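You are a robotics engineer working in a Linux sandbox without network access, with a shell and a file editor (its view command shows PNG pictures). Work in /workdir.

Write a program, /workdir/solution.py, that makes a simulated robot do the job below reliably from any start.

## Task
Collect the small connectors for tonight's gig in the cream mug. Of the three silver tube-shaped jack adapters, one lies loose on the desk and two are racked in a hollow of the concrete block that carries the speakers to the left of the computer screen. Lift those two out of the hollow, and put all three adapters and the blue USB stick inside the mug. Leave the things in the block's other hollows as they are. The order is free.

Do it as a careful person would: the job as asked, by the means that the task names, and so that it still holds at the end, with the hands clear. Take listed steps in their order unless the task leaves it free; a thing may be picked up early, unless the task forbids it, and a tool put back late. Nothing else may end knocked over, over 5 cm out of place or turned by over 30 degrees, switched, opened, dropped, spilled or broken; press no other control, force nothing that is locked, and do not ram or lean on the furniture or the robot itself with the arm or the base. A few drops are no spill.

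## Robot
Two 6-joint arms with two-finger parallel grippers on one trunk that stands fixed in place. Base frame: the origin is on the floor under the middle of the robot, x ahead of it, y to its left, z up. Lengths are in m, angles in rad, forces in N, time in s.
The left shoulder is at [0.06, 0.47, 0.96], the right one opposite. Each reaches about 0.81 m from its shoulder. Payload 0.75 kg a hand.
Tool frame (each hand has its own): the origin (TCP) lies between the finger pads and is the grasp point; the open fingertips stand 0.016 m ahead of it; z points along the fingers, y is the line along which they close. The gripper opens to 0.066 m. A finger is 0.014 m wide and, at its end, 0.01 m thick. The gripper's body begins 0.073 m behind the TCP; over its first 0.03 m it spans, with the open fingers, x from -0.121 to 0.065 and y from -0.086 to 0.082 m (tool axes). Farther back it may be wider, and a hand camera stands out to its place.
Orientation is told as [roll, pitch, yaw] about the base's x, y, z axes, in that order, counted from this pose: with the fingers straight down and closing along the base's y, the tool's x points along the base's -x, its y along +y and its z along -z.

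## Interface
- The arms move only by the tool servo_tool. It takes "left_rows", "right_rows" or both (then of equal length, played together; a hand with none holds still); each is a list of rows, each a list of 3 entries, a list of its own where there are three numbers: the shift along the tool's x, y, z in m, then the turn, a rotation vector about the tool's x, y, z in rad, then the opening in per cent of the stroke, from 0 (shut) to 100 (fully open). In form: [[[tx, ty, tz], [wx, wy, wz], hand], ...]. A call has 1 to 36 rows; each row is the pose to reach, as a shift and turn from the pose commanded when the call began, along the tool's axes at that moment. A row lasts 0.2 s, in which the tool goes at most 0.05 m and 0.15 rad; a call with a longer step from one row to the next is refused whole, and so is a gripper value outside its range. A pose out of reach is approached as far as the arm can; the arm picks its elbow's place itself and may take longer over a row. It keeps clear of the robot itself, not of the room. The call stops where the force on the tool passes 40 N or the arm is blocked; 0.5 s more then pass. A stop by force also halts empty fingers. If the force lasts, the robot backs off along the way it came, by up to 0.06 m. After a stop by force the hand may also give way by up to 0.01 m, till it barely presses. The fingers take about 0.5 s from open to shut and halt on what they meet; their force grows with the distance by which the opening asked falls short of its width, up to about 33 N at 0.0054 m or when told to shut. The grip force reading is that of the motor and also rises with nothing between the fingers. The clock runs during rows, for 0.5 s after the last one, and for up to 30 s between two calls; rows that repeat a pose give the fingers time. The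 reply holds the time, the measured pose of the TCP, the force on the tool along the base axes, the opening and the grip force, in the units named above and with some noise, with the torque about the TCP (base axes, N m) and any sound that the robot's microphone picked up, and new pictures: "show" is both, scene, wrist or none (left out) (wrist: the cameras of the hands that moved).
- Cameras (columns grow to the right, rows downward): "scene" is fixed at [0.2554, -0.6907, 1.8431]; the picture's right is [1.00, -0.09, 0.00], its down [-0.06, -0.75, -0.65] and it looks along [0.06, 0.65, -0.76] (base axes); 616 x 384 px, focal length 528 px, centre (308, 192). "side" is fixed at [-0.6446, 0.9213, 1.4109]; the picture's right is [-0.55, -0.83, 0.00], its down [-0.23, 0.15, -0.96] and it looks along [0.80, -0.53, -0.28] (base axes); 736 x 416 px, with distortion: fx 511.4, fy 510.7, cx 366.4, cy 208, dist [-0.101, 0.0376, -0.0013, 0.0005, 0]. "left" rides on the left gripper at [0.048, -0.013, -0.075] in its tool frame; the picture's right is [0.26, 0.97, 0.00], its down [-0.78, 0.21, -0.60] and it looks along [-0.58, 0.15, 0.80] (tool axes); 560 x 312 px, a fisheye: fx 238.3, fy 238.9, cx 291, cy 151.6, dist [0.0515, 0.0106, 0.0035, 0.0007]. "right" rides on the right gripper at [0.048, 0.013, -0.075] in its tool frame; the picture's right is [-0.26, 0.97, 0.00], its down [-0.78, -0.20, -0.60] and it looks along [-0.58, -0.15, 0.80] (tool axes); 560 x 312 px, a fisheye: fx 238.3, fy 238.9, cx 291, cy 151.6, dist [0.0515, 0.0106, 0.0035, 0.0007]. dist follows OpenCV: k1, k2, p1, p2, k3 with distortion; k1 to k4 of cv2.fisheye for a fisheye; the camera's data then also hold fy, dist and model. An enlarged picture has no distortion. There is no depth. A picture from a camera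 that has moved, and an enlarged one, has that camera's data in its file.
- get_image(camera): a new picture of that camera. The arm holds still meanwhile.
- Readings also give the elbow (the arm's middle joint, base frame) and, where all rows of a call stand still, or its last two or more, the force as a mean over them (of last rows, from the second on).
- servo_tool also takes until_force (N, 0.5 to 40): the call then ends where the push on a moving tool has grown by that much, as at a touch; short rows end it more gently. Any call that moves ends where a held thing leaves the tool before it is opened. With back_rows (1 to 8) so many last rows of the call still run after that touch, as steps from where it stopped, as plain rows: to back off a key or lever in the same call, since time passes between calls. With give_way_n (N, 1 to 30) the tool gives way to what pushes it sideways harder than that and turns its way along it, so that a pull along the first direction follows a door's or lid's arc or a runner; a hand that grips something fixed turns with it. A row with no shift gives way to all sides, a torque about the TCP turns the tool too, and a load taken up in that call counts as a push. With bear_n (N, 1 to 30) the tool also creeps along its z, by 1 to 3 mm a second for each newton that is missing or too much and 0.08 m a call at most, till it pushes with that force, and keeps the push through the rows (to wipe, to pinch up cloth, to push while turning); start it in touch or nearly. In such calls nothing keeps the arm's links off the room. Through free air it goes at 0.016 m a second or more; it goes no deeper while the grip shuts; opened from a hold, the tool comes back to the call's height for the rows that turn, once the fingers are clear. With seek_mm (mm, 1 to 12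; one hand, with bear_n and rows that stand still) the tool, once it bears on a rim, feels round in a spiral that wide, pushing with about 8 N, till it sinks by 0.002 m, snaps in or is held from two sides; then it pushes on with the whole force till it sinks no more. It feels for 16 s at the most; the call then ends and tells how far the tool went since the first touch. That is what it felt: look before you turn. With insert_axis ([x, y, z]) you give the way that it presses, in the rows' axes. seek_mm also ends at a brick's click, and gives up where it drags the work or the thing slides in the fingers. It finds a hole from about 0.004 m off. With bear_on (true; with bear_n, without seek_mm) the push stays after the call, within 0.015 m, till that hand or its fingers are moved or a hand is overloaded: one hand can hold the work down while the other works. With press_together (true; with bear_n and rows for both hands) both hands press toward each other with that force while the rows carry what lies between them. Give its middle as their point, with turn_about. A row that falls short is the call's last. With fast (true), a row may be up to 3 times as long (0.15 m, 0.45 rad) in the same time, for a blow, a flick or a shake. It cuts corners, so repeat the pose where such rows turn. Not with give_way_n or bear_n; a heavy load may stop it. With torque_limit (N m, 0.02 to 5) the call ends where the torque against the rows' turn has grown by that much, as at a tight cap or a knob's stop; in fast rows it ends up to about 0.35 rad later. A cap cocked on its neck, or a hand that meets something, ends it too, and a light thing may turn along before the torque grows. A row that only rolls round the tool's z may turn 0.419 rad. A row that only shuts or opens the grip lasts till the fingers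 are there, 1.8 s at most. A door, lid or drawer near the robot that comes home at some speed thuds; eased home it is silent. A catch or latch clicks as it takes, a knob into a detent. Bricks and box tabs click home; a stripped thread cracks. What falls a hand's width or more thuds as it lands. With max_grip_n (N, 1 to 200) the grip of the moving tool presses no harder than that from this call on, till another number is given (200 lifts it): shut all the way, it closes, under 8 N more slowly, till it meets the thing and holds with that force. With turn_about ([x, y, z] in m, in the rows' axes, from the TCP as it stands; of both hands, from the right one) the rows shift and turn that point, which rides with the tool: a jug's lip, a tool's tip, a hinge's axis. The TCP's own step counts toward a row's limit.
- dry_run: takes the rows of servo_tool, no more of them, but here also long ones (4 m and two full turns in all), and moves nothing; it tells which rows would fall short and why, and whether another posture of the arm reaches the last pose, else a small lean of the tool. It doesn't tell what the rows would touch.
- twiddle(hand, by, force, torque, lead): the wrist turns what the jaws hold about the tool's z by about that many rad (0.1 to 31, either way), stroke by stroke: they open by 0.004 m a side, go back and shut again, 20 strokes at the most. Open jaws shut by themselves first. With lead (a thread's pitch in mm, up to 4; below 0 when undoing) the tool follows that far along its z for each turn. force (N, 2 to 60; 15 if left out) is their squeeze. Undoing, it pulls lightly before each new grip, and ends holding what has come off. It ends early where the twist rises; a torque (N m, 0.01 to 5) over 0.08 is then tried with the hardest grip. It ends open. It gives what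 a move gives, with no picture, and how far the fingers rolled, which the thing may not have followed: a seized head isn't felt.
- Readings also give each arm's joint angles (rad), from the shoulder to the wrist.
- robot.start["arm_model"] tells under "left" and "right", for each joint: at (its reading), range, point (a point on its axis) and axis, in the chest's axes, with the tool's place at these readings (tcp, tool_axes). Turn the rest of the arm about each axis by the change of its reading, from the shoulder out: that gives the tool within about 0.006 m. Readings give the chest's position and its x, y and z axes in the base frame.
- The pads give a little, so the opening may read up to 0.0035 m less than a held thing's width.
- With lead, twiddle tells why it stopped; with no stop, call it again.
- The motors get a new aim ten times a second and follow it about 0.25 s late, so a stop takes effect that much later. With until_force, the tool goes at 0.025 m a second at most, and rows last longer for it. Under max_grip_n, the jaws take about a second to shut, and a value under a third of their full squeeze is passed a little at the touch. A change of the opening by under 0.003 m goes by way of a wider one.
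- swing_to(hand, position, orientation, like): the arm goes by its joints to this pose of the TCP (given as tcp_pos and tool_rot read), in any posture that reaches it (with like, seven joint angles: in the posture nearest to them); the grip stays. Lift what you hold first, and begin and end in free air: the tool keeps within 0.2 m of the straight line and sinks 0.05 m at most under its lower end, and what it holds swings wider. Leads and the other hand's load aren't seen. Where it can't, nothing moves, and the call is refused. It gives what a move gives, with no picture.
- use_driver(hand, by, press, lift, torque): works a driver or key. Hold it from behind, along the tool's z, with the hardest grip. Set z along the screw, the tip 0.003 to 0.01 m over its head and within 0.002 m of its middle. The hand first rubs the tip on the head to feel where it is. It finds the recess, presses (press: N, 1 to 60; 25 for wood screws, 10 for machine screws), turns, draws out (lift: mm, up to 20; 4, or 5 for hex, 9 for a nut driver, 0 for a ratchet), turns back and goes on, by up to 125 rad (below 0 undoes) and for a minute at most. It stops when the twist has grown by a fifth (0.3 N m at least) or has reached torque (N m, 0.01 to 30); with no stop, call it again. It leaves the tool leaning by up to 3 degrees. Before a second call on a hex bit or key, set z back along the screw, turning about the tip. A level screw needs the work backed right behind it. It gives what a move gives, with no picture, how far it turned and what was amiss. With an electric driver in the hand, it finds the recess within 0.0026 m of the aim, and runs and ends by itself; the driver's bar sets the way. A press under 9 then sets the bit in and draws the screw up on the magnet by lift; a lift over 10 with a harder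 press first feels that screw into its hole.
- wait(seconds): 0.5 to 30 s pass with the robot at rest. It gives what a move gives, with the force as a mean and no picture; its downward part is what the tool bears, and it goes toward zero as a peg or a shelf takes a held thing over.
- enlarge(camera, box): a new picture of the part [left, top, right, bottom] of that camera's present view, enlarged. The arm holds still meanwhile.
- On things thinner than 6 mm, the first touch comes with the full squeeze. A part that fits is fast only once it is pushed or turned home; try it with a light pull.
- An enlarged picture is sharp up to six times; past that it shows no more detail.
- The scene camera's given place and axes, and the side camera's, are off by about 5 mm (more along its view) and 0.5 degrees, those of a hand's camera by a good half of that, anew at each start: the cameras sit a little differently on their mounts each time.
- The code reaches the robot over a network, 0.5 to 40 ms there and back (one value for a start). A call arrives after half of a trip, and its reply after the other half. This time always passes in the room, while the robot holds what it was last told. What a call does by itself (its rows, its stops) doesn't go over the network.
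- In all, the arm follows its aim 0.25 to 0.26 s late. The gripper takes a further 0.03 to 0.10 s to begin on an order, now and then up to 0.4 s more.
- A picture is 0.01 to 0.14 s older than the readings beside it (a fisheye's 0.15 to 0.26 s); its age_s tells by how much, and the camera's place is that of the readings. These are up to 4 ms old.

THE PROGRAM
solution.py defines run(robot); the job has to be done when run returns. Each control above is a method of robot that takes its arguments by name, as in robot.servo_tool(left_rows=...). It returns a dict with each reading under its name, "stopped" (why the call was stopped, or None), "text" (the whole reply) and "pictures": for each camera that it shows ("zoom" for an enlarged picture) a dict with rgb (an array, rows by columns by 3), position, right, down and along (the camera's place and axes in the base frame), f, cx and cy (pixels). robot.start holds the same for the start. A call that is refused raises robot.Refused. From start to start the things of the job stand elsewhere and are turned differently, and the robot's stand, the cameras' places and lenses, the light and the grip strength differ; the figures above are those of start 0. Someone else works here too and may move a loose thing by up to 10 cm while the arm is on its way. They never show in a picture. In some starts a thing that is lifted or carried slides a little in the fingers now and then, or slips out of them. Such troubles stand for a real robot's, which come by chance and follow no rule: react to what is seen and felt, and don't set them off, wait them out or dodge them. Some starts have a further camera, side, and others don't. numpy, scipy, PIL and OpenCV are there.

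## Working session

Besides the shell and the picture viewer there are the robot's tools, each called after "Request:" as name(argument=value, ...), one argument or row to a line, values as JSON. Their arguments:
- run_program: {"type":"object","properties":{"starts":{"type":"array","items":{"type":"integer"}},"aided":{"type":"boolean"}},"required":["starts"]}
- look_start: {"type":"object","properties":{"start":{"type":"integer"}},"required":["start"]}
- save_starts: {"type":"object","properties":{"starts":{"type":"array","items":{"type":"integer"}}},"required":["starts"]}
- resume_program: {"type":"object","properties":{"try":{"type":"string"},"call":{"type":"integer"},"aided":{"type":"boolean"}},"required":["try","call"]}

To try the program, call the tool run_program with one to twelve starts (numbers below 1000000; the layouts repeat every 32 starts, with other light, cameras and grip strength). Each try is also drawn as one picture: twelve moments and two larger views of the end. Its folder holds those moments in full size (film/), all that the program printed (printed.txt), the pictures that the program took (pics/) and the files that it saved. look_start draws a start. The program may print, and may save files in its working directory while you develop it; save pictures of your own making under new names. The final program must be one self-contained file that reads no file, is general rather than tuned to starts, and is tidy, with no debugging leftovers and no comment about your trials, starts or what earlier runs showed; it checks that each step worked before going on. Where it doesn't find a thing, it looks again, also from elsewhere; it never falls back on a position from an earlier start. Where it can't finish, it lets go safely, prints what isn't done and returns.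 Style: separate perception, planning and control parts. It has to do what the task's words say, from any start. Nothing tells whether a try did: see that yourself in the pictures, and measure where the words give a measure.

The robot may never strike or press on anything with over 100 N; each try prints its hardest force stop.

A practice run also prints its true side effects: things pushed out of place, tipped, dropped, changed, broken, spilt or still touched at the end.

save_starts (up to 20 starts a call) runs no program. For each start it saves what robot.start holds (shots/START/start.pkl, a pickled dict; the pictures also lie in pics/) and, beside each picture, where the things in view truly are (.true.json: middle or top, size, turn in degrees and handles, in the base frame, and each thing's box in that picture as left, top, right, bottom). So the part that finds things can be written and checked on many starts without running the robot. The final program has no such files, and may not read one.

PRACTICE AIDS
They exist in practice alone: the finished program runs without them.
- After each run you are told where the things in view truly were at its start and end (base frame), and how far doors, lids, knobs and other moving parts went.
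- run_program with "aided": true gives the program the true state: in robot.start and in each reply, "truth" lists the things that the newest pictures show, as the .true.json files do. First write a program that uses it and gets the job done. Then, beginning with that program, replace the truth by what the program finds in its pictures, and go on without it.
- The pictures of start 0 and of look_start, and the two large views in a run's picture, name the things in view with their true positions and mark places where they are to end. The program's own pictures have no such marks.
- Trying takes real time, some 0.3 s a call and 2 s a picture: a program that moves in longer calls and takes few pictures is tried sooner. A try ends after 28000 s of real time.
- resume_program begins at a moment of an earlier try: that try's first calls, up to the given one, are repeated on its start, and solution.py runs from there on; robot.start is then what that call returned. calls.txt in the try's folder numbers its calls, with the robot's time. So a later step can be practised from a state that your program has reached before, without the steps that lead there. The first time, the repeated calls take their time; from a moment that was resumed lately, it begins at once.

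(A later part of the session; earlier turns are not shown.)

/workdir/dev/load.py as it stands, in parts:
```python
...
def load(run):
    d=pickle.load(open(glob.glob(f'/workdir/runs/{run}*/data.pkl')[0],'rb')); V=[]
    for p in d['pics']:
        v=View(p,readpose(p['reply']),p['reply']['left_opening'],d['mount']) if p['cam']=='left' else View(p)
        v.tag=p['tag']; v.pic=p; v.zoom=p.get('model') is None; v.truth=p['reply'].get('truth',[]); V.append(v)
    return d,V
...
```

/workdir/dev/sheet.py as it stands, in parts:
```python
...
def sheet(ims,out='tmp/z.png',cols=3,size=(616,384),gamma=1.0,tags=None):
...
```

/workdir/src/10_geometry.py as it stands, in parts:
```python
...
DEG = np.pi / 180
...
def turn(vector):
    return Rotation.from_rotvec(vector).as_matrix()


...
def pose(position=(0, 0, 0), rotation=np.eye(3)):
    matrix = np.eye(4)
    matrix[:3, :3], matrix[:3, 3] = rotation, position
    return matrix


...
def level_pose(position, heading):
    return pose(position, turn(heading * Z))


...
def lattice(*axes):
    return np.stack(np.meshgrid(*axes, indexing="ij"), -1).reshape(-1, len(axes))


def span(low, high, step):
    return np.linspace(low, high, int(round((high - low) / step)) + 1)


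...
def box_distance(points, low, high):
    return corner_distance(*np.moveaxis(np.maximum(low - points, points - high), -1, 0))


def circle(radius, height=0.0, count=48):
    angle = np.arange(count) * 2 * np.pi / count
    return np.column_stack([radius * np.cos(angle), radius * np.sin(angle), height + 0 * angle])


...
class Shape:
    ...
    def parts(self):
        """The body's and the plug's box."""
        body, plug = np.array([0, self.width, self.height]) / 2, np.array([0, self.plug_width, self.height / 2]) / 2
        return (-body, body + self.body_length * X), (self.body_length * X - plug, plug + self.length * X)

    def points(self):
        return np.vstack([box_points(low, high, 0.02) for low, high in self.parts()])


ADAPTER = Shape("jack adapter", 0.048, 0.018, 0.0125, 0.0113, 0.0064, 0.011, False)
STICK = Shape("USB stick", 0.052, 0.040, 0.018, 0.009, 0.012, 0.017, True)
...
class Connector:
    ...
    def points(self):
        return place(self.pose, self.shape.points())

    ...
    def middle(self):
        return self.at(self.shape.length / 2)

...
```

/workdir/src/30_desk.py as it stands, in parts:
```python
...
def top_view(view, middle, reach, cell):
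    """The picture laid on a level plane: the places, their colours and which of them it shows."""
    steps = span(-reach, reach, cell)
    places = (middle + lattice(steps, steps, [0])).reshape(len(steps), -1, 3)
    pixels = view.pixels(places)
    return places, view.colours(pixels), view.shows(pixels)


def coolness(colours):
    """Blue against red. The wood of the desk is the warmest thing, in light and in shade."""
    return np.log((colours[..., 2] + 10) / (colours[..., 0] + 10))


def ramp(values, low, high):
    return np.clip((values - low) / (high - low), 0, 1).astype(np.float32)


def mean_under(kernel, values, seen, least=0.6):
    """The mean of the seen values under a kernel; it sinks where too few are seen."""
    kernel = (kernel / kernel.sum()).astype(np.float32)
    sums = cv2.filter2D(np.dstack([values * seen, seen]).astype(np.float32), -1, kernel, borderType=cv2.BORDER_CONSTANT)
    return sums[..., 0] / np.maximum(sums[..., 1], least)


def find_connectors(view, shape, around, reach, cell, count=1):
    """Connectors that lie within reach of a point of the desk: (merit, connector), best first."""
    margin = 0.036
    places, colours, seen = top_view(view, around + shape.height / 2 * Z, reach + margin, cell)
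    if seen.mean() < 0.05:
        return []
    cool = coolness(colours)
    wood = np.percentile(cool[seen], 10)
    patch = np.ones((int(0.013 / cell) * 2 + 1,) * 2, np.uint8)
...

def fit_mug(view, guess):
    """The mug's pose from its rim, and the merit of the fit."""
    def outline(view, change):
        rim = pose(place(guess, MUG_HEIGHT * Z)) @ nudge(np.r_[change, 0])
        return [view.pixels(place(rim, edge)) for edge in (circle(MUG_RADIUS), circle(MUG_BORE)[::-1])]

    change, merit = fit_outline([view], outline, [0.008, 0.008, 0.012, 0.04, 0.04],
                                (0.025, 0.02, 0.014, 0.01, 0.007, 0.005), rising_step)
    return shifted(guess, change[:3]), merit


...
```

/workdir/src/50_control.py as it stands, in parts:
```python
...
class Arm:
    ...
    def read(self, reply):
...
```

View /workdir/tmp/z.png

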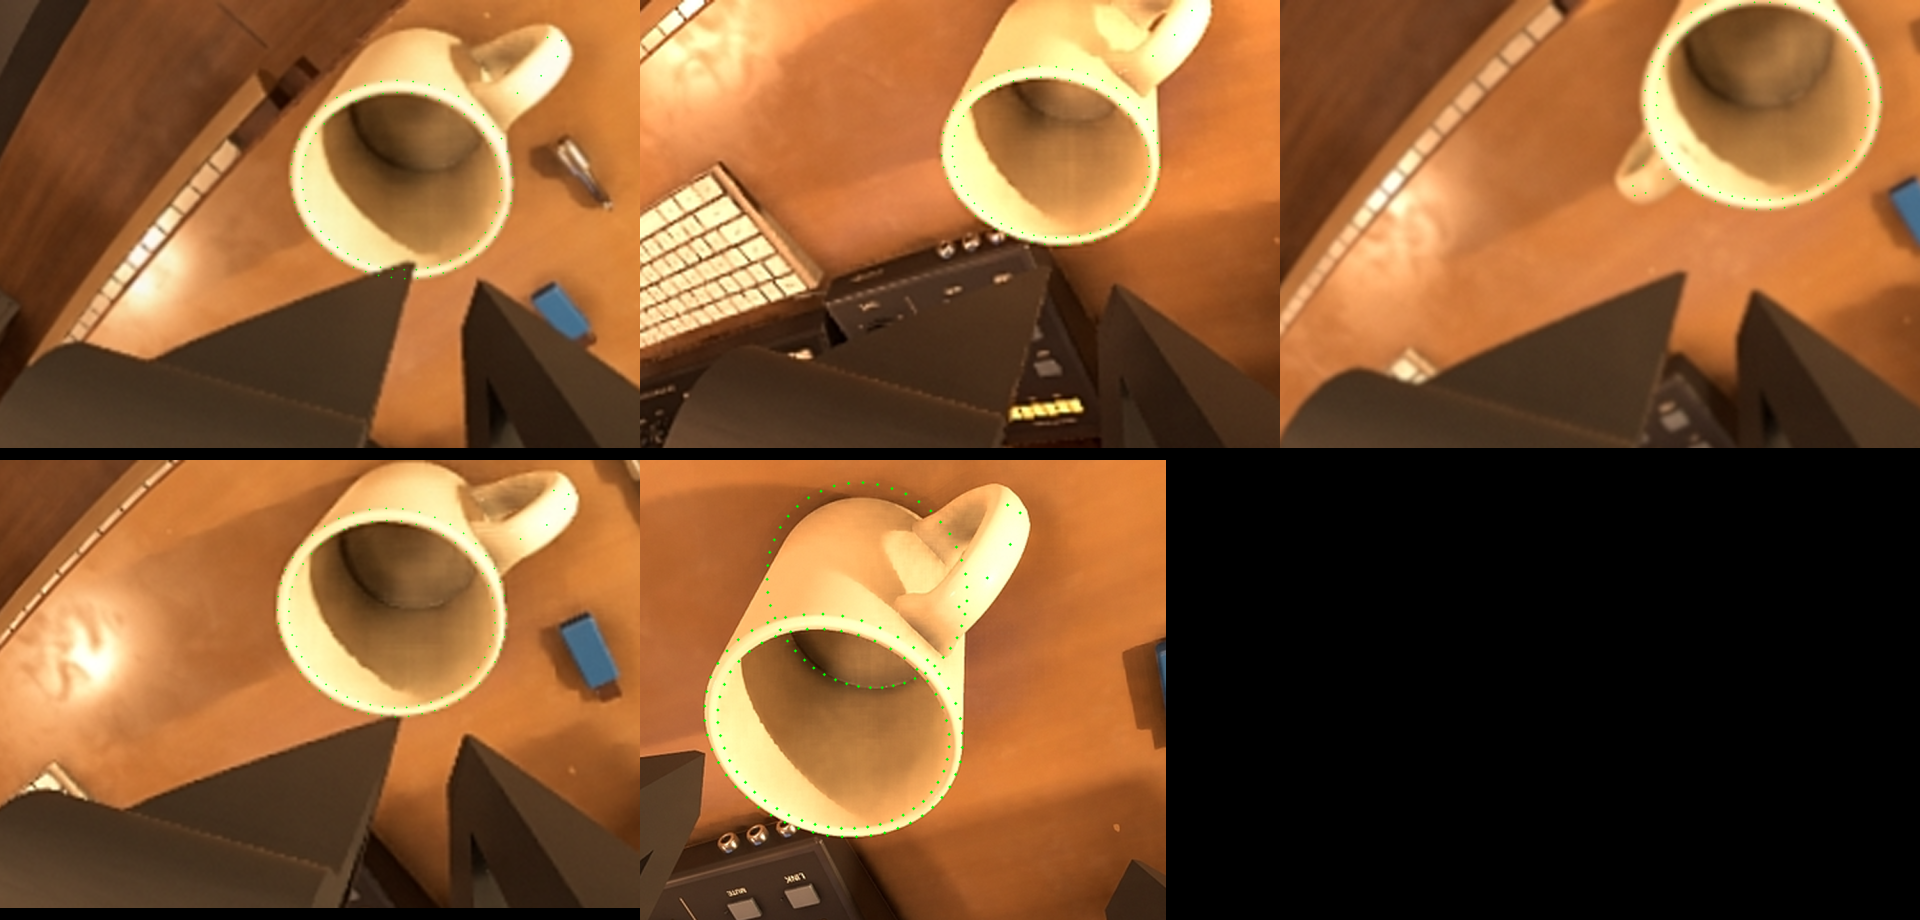

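```bash
cd /workdir; python3 - <<'E'
s=open('src/30_desk.py').read()
old=s[s.index('def find_connectors'):s.index('def fit_mug')]
new='''def narrow_parts(image, width):
    """What rises above its surroundings in an image and is less than so many cells wide."""
    size = int(width / 2) * 2 + 1
    return image - cv2.morphologyEx(image, cv2.MORPH_OPEN, np.ones((size, size), np.uint8))


def creaminess(colours, wood):
    return ramp(coolness(colours) - wood, 0.25, 0.6) * ramp(colours[..., 1], 90, 190) * (colours[..., 0] > colours[..., 2])


def connector_looks(shape, colours, seen, cell):
    """For each cell of a top view, how like a body, a plug and the bare desk it looks."""
    cool = coolness(colours)
    wood = np.percentile(cool[seen], 10)
    smooth = cv2.GaussianBlur(np.where(seen, cool, 2), (0, 0), 0.001 / cell)
    ground = smooth - narrow_parts(smooth, 0.026 / cell)
    blue, odd = ramp(cool - wood, 1.2, 1.6), ramp(cool - ground, 0.1, 0.35)
    bare = 1 - np.maximum(odd, ramp(ground - wood, 0.45, 0.7))
    if shape.blue:
        dark = ramp(narrow_parts(-np.log(colours[..., 1] + 10), 0.04 / cell), 0.3, 0.7)
        return blue, (odd + dark) / 2 * (1 - blue), bare
    other = np.maximum(blue, ramp(cool - wood, 0.4, 0.7) * ramp(colours[..., 1], 170, 210))
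    other = cv2.dilate(other - narrow_parts(other, 0.004 / cell), np.ones((int(0.004 / cell) | 1,) * 2, np.uint8))
    return odd * (1 - other), odd * (1 - other), bare


def find_connectors(view, shape, around, reach, cell, headings=span(0, 350, 10) * DEG, count=1):
    """Connectors that lie within reach of a point of the desk: (merit, connector), best first."""
    margin = 0.036
    places, colours, seen = top_view(view, around + shape.height / 2 * Z, reach + margin, cell)
    if seen.mean() < 0.05:
        return []
    body_look, plug_look, bare = connector_looks(shape, colours, seen, cell)
    steps = span(-margin, margin, cell)
    offsets = lattice(steps, steps, [0]).reshape(len(steps), -1, 3)
    merits = []
    for heading in headings:
        local = offsets @ turn(heading * Z) + shape.length / 2 * X
        body, plug = (box_distance(local, *box) for box in shape.parts())
        outside = np.minimum(body, plug)
        thick, thin = mean_under(body < 0, body_look, seen), mean_under(plug < 0, plug_look, seen)
        fill = 0.85 * thick + 0.15 * thin if shape.blue else np.sqrt(np.maximum(thick * thin, 0))
        merits.append(fill + mean_under((outside > 0.002) & (outside < 0.008), bare, seen) - 1)
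    merit, best_heading = np.max(merits, 0), np.argmax(merits, 0)
    merit[np.abs(places - around)[..., :2].max(-1) > reach] = -1
    found = []
    for _ in range(count):
        best = np.unravel_index(merit.argmax(), merit.shape)
        lying = level_pose(places[best], headings[best_heading[best]]) @ pose(-shape.length / 2 * X)
        found.append((merit[best], Connector(shape, lying)))
        merit[np.linalg.norm(places - places[best], axis=-1) < 0.04] = -1
    return found


'''
s=s.replace(old,new); open('src/30_desk.py','w').write(s)
E
cat > tmp/a.py <<'E'
exec(open('dev/load.py').read())
ims=[];tags=[]
for r in ('011_start40','011_start52','011_start33','011_start36'):
    d,V=load(r); c=d['offset']; o=r[-2:]
    for i in range(8,21):
        v=V[i]; o+=f' {i}:'
        for sh,P in ((ADAPTER,[.424,.13,.806]),(STICK,[.496,.07,.804])):
            F=find_connectors(v,sh,c+[.45,.1,.8],.1 if v.zoom else .2,.001 if v.zoom else .0015,count=2)
            good=[(m,k) for m,k in F if np.linalg.norm(k.middle()-c-P)<.025]
            o+=('%d'%(100*good[0][0])+'!'*int(good[0][1].pose[0,0]<.9) if good else '-')+','
            for m,k in F:
                if m>.35 and np.linalg.norm(k.middle()-c-P)>.025:
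                    pl,col,seen=top_view(v,k.middle(),.05,.0005); im=np.ascontiguousarray((col*(.5+.5*seen)[...,None]).astype(np.uint8))
                    for q in (k.points()-k.middle())[:,:2]/.0005+100: cv2.circle(im,(int(q[1]),int(q[0])),1,(0,255,0),-1)
                    ims.append(im); tags.append(f'{r[-2:]} {i} {sh.name[0]} {m:.2f}')
    print(o)
print(len(ims)); sheet(ims[:32],cols=8,size=(200,200),tags=tags)
E
python3 tmp/a.py
```

```text
40 8:75,77, 9:77,92, 10:-,78, 11:-,87, 12:56,59!, 13:55,-, 14:63,-, 15:67,-, 16:34,79, 17:-,89!, 18:32,82, 19:-,89!, 20:85,63!,
52 8:80,77, 9:73,93, 10:47,74, 11:-,84, 12:72,77!, 13:67,16!, 14:69,21!, 15:64,-, 16:29,78, 17:-,87, 18:34,82, 19:-,84!, 20:-,74,
33 8:62,71, 9:74,84, 10:-,69, 11:-,77!, 12:71,70!, 13:67,48!, 14:72,17!, 15:67,36!, 16:18,75, 17:-,83!, 18:24,76, 19:-,84!, 20:75,66,
36 8:66,79, 9:74,90, 10:-,77, 11:-,84!, 12:82,58, 13:68,29, 14:71,-, 15:62,-, 16:26!,78, 17:-,87!, 18:38!,78, 19:-,84, 20:50!,75,
18
```

View /workdir/tmp/z.png

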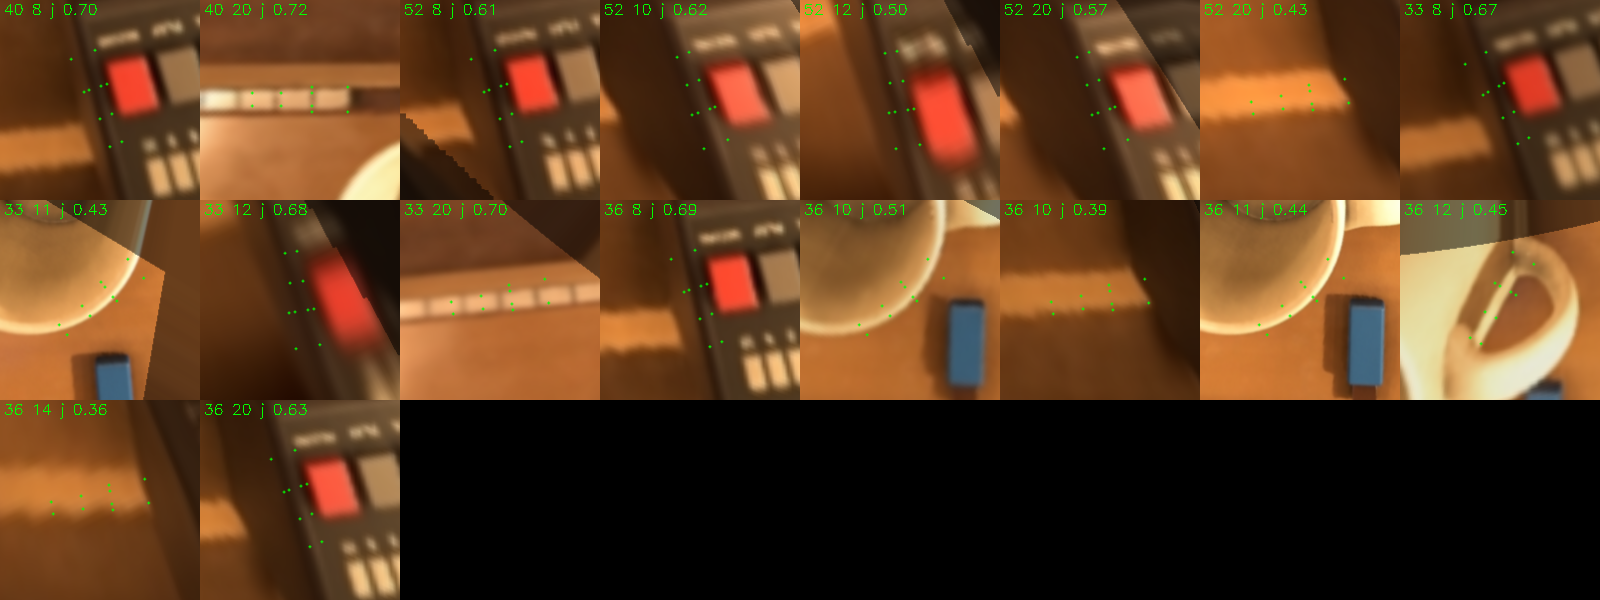

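```bash
cd /workdir; cat mk.sh; wc -l src/*.py dev/*.py; cat src/10_geometry.py
```

```text
#!/bin/sh
# mk.sh [dev files...]: build solution.py
cd /workdir; cat src/*.py "$@" > solution.py; python3 -c "import solution" && rm -rf __pycache__
  287 src/10_geometry.py
  171 src/20_camera.py
   84 src/25_block.py
  123 src/30_desk.py
   11 src/40_planning.py
  189 src/50_control.py
   95 dev/dbg.py
   21 dev/e1.py
    6 dev/e10.py
   29 dev/e2.py
   27 dev/e3.py
   11 dev/e4.py
   28 dev/e5.py
   17 dev/e6.py
   12 dev/e7.py
    9 dev/e8.py
   27 dev/e9.py
   26 dev/load.py
   43 dev/mock.py
   14 dev/sheet.py
    1 dev/state.py
  111 dev/xlib.py
   54 dev/xvis.py
 1396 total
"""Collect three jack adapters and a USB stick in the mug.

The left arm does the work. Its readings are a few degrees off, so every close
move is steered by the hand camera, against the outline of a known shape.
The parts are: geometry, perception, planning, control and the job itself.
Lengths are in m, angles in rad; a pose is a 4 x 4 matrix.
"""
import dataclasses
import functools
import itertools

import cv2
import numpy as np
from scipy.spatial.transform import Rotation

# =============================================================================
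# Geometry: poses, the arm, and the shapes of the hand and of the things
# =============================================================================

X, Y, Z = np.eye(3)
DEG = np.pi / 180
FINGERS_DOWN = np.diag([-1.0, 1.0, -1.0])


def unit(vector):
    return vector / np.linalg.norm(vector, axis=-1, keepdims=True)


def turn(vector):
    return Rotation.from_rotvec(vector).as_matrix()


def turn_vector(rotation):
    return Rotation.from_matrix(rotation).as_rotvec()


def pose(position=(0, 0, 0), rotation=np.eye(3)):
    matrix = np.eye(4)
    matrix[:3, :3], matrix[:3, 3] = rotation, position
    return matrix


def nudge(change):
    """The pose for six numbers: a shift and a rotation vector."""
    return pose(change[:3], turn(change[3:6]))


def level_pose(position, heading):
    return pose(position, turn(heading * Z))


def inverse(matrix):
    return pose(-matrix[:3, 3] @ matrix[:3, :3], matrix[:3, :3].T)


def place(matrix, points):
    return np.asarray(points) @ matrix[:3, :3].T + matrix[:3, 3]


def shifted(matrix, shift):
    return pose(shift) @ matrix


def heading_of(vector):
    return np.arctan2(vector[1], vector[0])


def pointing(heading, dip, roll=0.0):
    """Tool axes with the fingers along a heading, dipped below the level.

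    At roll 0 the fingers close sideways and the camera hangs below them.
    """
    return turn(heading * Z) @ turn((np.pi / 2 + dip) * Y) @ turn(roll * Z)


def lattice(*axes):
    return np.stack(np.meshgrid(*axes, indexing="ij"), -1).reshape(-1, len(axes))


def span(low, high, step):
    return np.linspace(low, high, int(round((high - low) / step)) + 1)


def box_points(low, high, step):
    """Points all over the faces of a box."""
    points = lattice(*[np.linspace(a, b, int((b - a) / step) + 2) for a, b in zip(low, high)])
    return points[((points == low) | (points == high)).any(1)]


def corner_distance(*beyond):
    """The signed distance from a solid, given how far a point is beyond each of its faces."""
    beyond = np.array(np.broadcast_arrays(*beyond))
    return np.linalg.norm(np.maximum(beyond, 0), axis=0) + np.minimum(beyond.max(0), 0)


def box_distance(points, low, high):
    return corner_distance(*np.moveaxis(np.maximum(low - points, points - high), -1, 0))


def circle(radius, height=0.0, count=48):
    angle = np.arange(count) * 2 * np.pi / count
    return np.column_stack([radius * np.cos(angle), radius * np.sin(angle), height + 0 * angle])


# --- the arm -----------------------------------------------------------------

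SHOULDER = {"left": np.array([0.06, 0.47, 0.96]), "right": np.array([0.06, -0.47, 0.96])}
UPPER_ARM = np.array([0.0596, 0.0, 0.3])
FOREARM = 0.3
WRIST_TO_TCP = 0.1997
JOINT_LOW = np.array([-3.054, -1.815, 0.035, -3.054, -1.833, -3.054])
JOINT_HIGH = np.array([3.054, 1.222, 3.107, 3.054, 2.199, 3.054])


def arm_points(joints, side="left"):
    """The elbow, the wrist and the tool pose for six joint angles."""
    upper = turn(-joints[0] * Z) @ turn(joints[1] * Y)
    fore = upper @ turn(joints[2] * Y)
    tool = fore @ turn(-joints[3] * Z) @ turn(joints[4] * Y) @ turn(-joints[5] * Z)
    elbow = SHOULDER[side] + upper @ UPPER_ARM
    wrist = elbow + FOREARM * fore[:, 2]
    return elbow, wrist, pose(wrist + WRIST_TO_TCP * tool[:, 2], tool)


def tool_pose(joints, side="left"):
    return arm_points(joints, side)[2]


def joint_angles(tool, side="left"):
    """The joint angles of the elbow-up posture for a tool pose, or None."""
    wrist = tool[:3, 3] - WRIST_TO_TCP * tool[:3, 2] - SHOULDER[side]
    upper = np.linalg.norm(UPPER_ARM)
    cosine = (wrist @ wrist - upper ** 2 - FOREARM ** 2) / (2 * upper * FOREARM)
    if abs(cosine) > 1:
        return None
    bend, crank = np.arccos(cosine), np.arctan2(UPPER_ARM[0], UPPER_ARM[2])
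    lean = (np.arctan2(np.hypot(*wrist[:2]), wrist[2])
            - np.arctan2(FOREARM * np.sin(bend), upper + FOREARM * cosine))
    heading = heading_of(wrist)
    rest = (turn(heading * Z) @ turn((lean + bend) * Y)).T @ tool[:3, :3]
    return np.array([-heading, lean - crank, bend + crank, -np.arctan2(rest[1, 2], rest[0, 2]),
                     np.arccos(np.clip(rest[2, 2], -1, 1)), -np.arctan2(rest[2, 1], -rest[2, 0])])


# --- the hand (tool frame) ---------------------------------------------------

STROKE = 0.066
TIP = np.array([0.0043, 0.0, 0.016])        # midway between the fingertips
TIP_HALF_WIDTH = 0.005
HEEL = TIP + TIP_HALF_WIDTH * X             # the tips' corner on the camera's side
CAMERA = np.array([0.048, -0.013, -0.075])
FREE_SIGHT = unit(np.array([-0.27, 0.06, 0.96]))    # the middle of what it sees past the fingers
HAND_BODY = np.vstack([
    box_points((-0.022, -0.086, -0.102), (0.022, 0.086, -0.072), 0.02),     # the fingers' rail
    box_points((-0.121, -0.025, -0.135), (-0.03, 0.025, -0.09), 0.02),      # the bracket
    box_points((0.02, -0.028, -0.095), (0.066, 0.002, -0.068), 0.02),       # the camera
    *[circle(0.038, -back, 10) for back in (0.12, 0.15, 0.18, 0.21)]])      # the wrist


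def finger_edge(back, opening, finger, camera_side, outer):
    """Points on one of a finger's four long edges, so far back from its tip."""
    back = np.asarray(back, float)
    x = TIP_HALF_WIDTH + 0.195 * back if camera_side else -TIP_HALF_WIDTH - 0.365 * back
    y = 0.0003 + 0.442 * back if outer else -0.0002 + 0.098 * back
    return TIP + np.column_stack([x, finger * (opening / 2 + y), -back])


def finger_points(opening, finger):
    """Points all over the hull of one finger."""
    back = span(0, 0.054, 0.003)
    edges = [finger_edge(back, opening, finger, *kind)
             for kind in itertools.product((True, False), repeat=2)]
    root = lattice((-0.0315, 0.0232), (0.007, 0.017, 0.027), (-0.061, -0.066, -0.071))
    foot = lattice((-0.028, 0.014), (0.008, 0.027), (-0.078, -0.087))
    return np.vstack(edges + [TIP + (np.vstack([root, foot]) + opening / 2 * Y) * [1, finger, 1]])


def fingers(opening):
    return np.vstack([finger_points(opening, finger) for finger in (1, -1)])


def hand_points(opening):
    return np.vstack([fingers(opening), HAND_BODY])


# --- the block (its frame: x into the hollows, y to the left, z up; the origin
#     is on the floor of the leftmost hollow, in the middle of its mouth) ------

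HOLLOWS = ((0.0, 0.0407), (-0.1082, 0.0425), (-0.2173, 0.0412))     # middle, half width
HOLLOW_HEIGHT = 0.0498
HOLLOW_FILLET = 0.0167
BLOCK_SIDES = (-0.305, 0.0916)
BLOCK_FOOT, BLOCK_TOP = -0.022, 0.070


def hollow_outline(middle, half_width, step=0.003):
    """The mouth of a hollow, as a closed run of points."""
    corners = []
    for quarter, (left, up) in enumerate(((1, 1), (-1, 1), (-1, -1), (1, -1))):
        angle = np.linspace(quarter, quarter + 1, 12) * np.pi / 2
        centre = np.array([left * (half_width - HOLLOW_FILLET), up * (HOLLOW_HEIGHT / 2 - HOLLOW_FILLET)])
        corners.append(centre + HOLLOW_FILLET * np.column_stack([np.cos(angle), np.sin(angle)]))
    loop = np.vstack(corners + corners[:1])[:49] + [middle, HOLLOW_HEIGHT / 2]
    run = np.r_[0, np.cumsum(np.linalg.norm(np.diff(loop, axis=0), axis=1))]
    at = np.arange(0, run[-1], step)
    return np.column_stack([0 * at, np.interp(at, run, loop[:, 0]), np.interp(at, run, loop[:, 1])])


def in_hollow(points):
    """How far points in the block's frame are inside the nearest hollow's walls."""
    up = np.abs(points[..., 2] - HOLLOW_HEIGHT / 2) - HOLLOW_HEIGHT / 2 + HOLLOW_FILLET
    return np.max([HOLLOW_FILLET - corner_distance(np.abs(points[..., 1] - middle) - half_width + HOLLOW_FILLET, up)
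                   for middle, half_width in HOLLOWS], axis=0)


# --- the workplace (its frame: the block's origin, turned square to the desk) -

BLOCK_SKEW = 28 * DEG
DESK_LEVEL = -0.194
FURNITURE = (       # turn, low corner, high corner
    (BLOCK_SKEW, (0.0, BLOCK_SIDES[0], BLOCK_FOOT), (0.3, BLOCK_SIDES[1], 0.8)),    # block and speakers
    (0.0, (0.0, -1.5, -0.05), (0.5, 0.11, -0.015)),                                 # shelf
    (0.0, (0.0, 0.07, -0.2), (0.5, 0.11, -0.02)),                                   # its side
    (12 * DEG, (-0.085, -0.013, -0.2), (0.02, 0.09, -0.098)),                       # recorder
    (0.0, (-0.085, -1.5, -0.2), (0.2, -0.355, -0.13)),                              # audio interface
    (0.0, (-0.205, -1.5, -0.2), (0.0, -0.52, -0.17)))                               # keyboard


# --- the mug (its frame: x towards the handle, the origin under its middle) ---

MUG_HEIGHT, MUG_RADIUS, MUG_BORE = 0.095, 0.039, 0.035
HANDLE_BOX = ((0.0, -0.009, 0.018), (0.078, 0.009, 0.088))
HANDLE_LOOP = np.array([(0.05, 0, 0.08), (0.06, 0, 0.078), (0.068, 0, 0.07), (0.072, 0, 0.056), (0.068, 0, 0.042)])


# --- the connectors (frame: x along the thing, z up; the origin is in the
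#     middle of the blunt end) -------------------------------------------------

@dataclasses.dataclass(frozen=True)
class Shape:
    """A thick body with a thin plug."""
    name: str
    length: float
    body_length: float
    width: float
    height: float
    plug_width: float
    grip_at: float
    blue: bool

    def parts(self):
        """The body's and the plug's box."""
        body, plug = np.array([0, self.width, self.height]) / 2, np.array([0, self.plug_width, self.height / 2]) / 2
        return (-body, body + self.body_length * X), (self.body_length * X - plug, plug + self.length * X)

    def points(self):
        return np.vstack([box_points(low, high, 0.02) for low, high in self.parts()])


ADAPTER = Shape("jack adapter", 0.048, 0.018, 0.0125, 0.0113, 0.0064, 0.011, False)
STICK = Shape("USB stick", 0.052, 0.040, 0.018, 0.009, 0.012, 0.017, True)
AXIS_HEIGHT = ADAPTER.height / 2
BARREL_RADIUS, SOCKET_RADIUS, PIN_RADIUS = 0.006, 0.0018, ADAPTER.plug_width / 2


@dataclasses.dataclass
class Connector:
    shape: Shape
    pose: np.ndarray

    def points(self):
        return place(self.pose, self.shape.points())

    def at(self, along):
        return place(self.pose, along * X)

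    def middle(self):
        return self.at(self.shape.length / 2)

    def seen_from(self, frame):
        return Connector(self.shape, inverse(frame) @ self.pose)


def ring(radius, first=0.0, last=2 * np.pi, count=32):
    """Points of a circle round the x axis, counted from the top."""
    angle = np.linspace(first, last, count, endpoint=False) + (last - first) / count / 2
    return radius * np.column_stack([0 * angle, np.sin(angle), np.cos(angle)])
```

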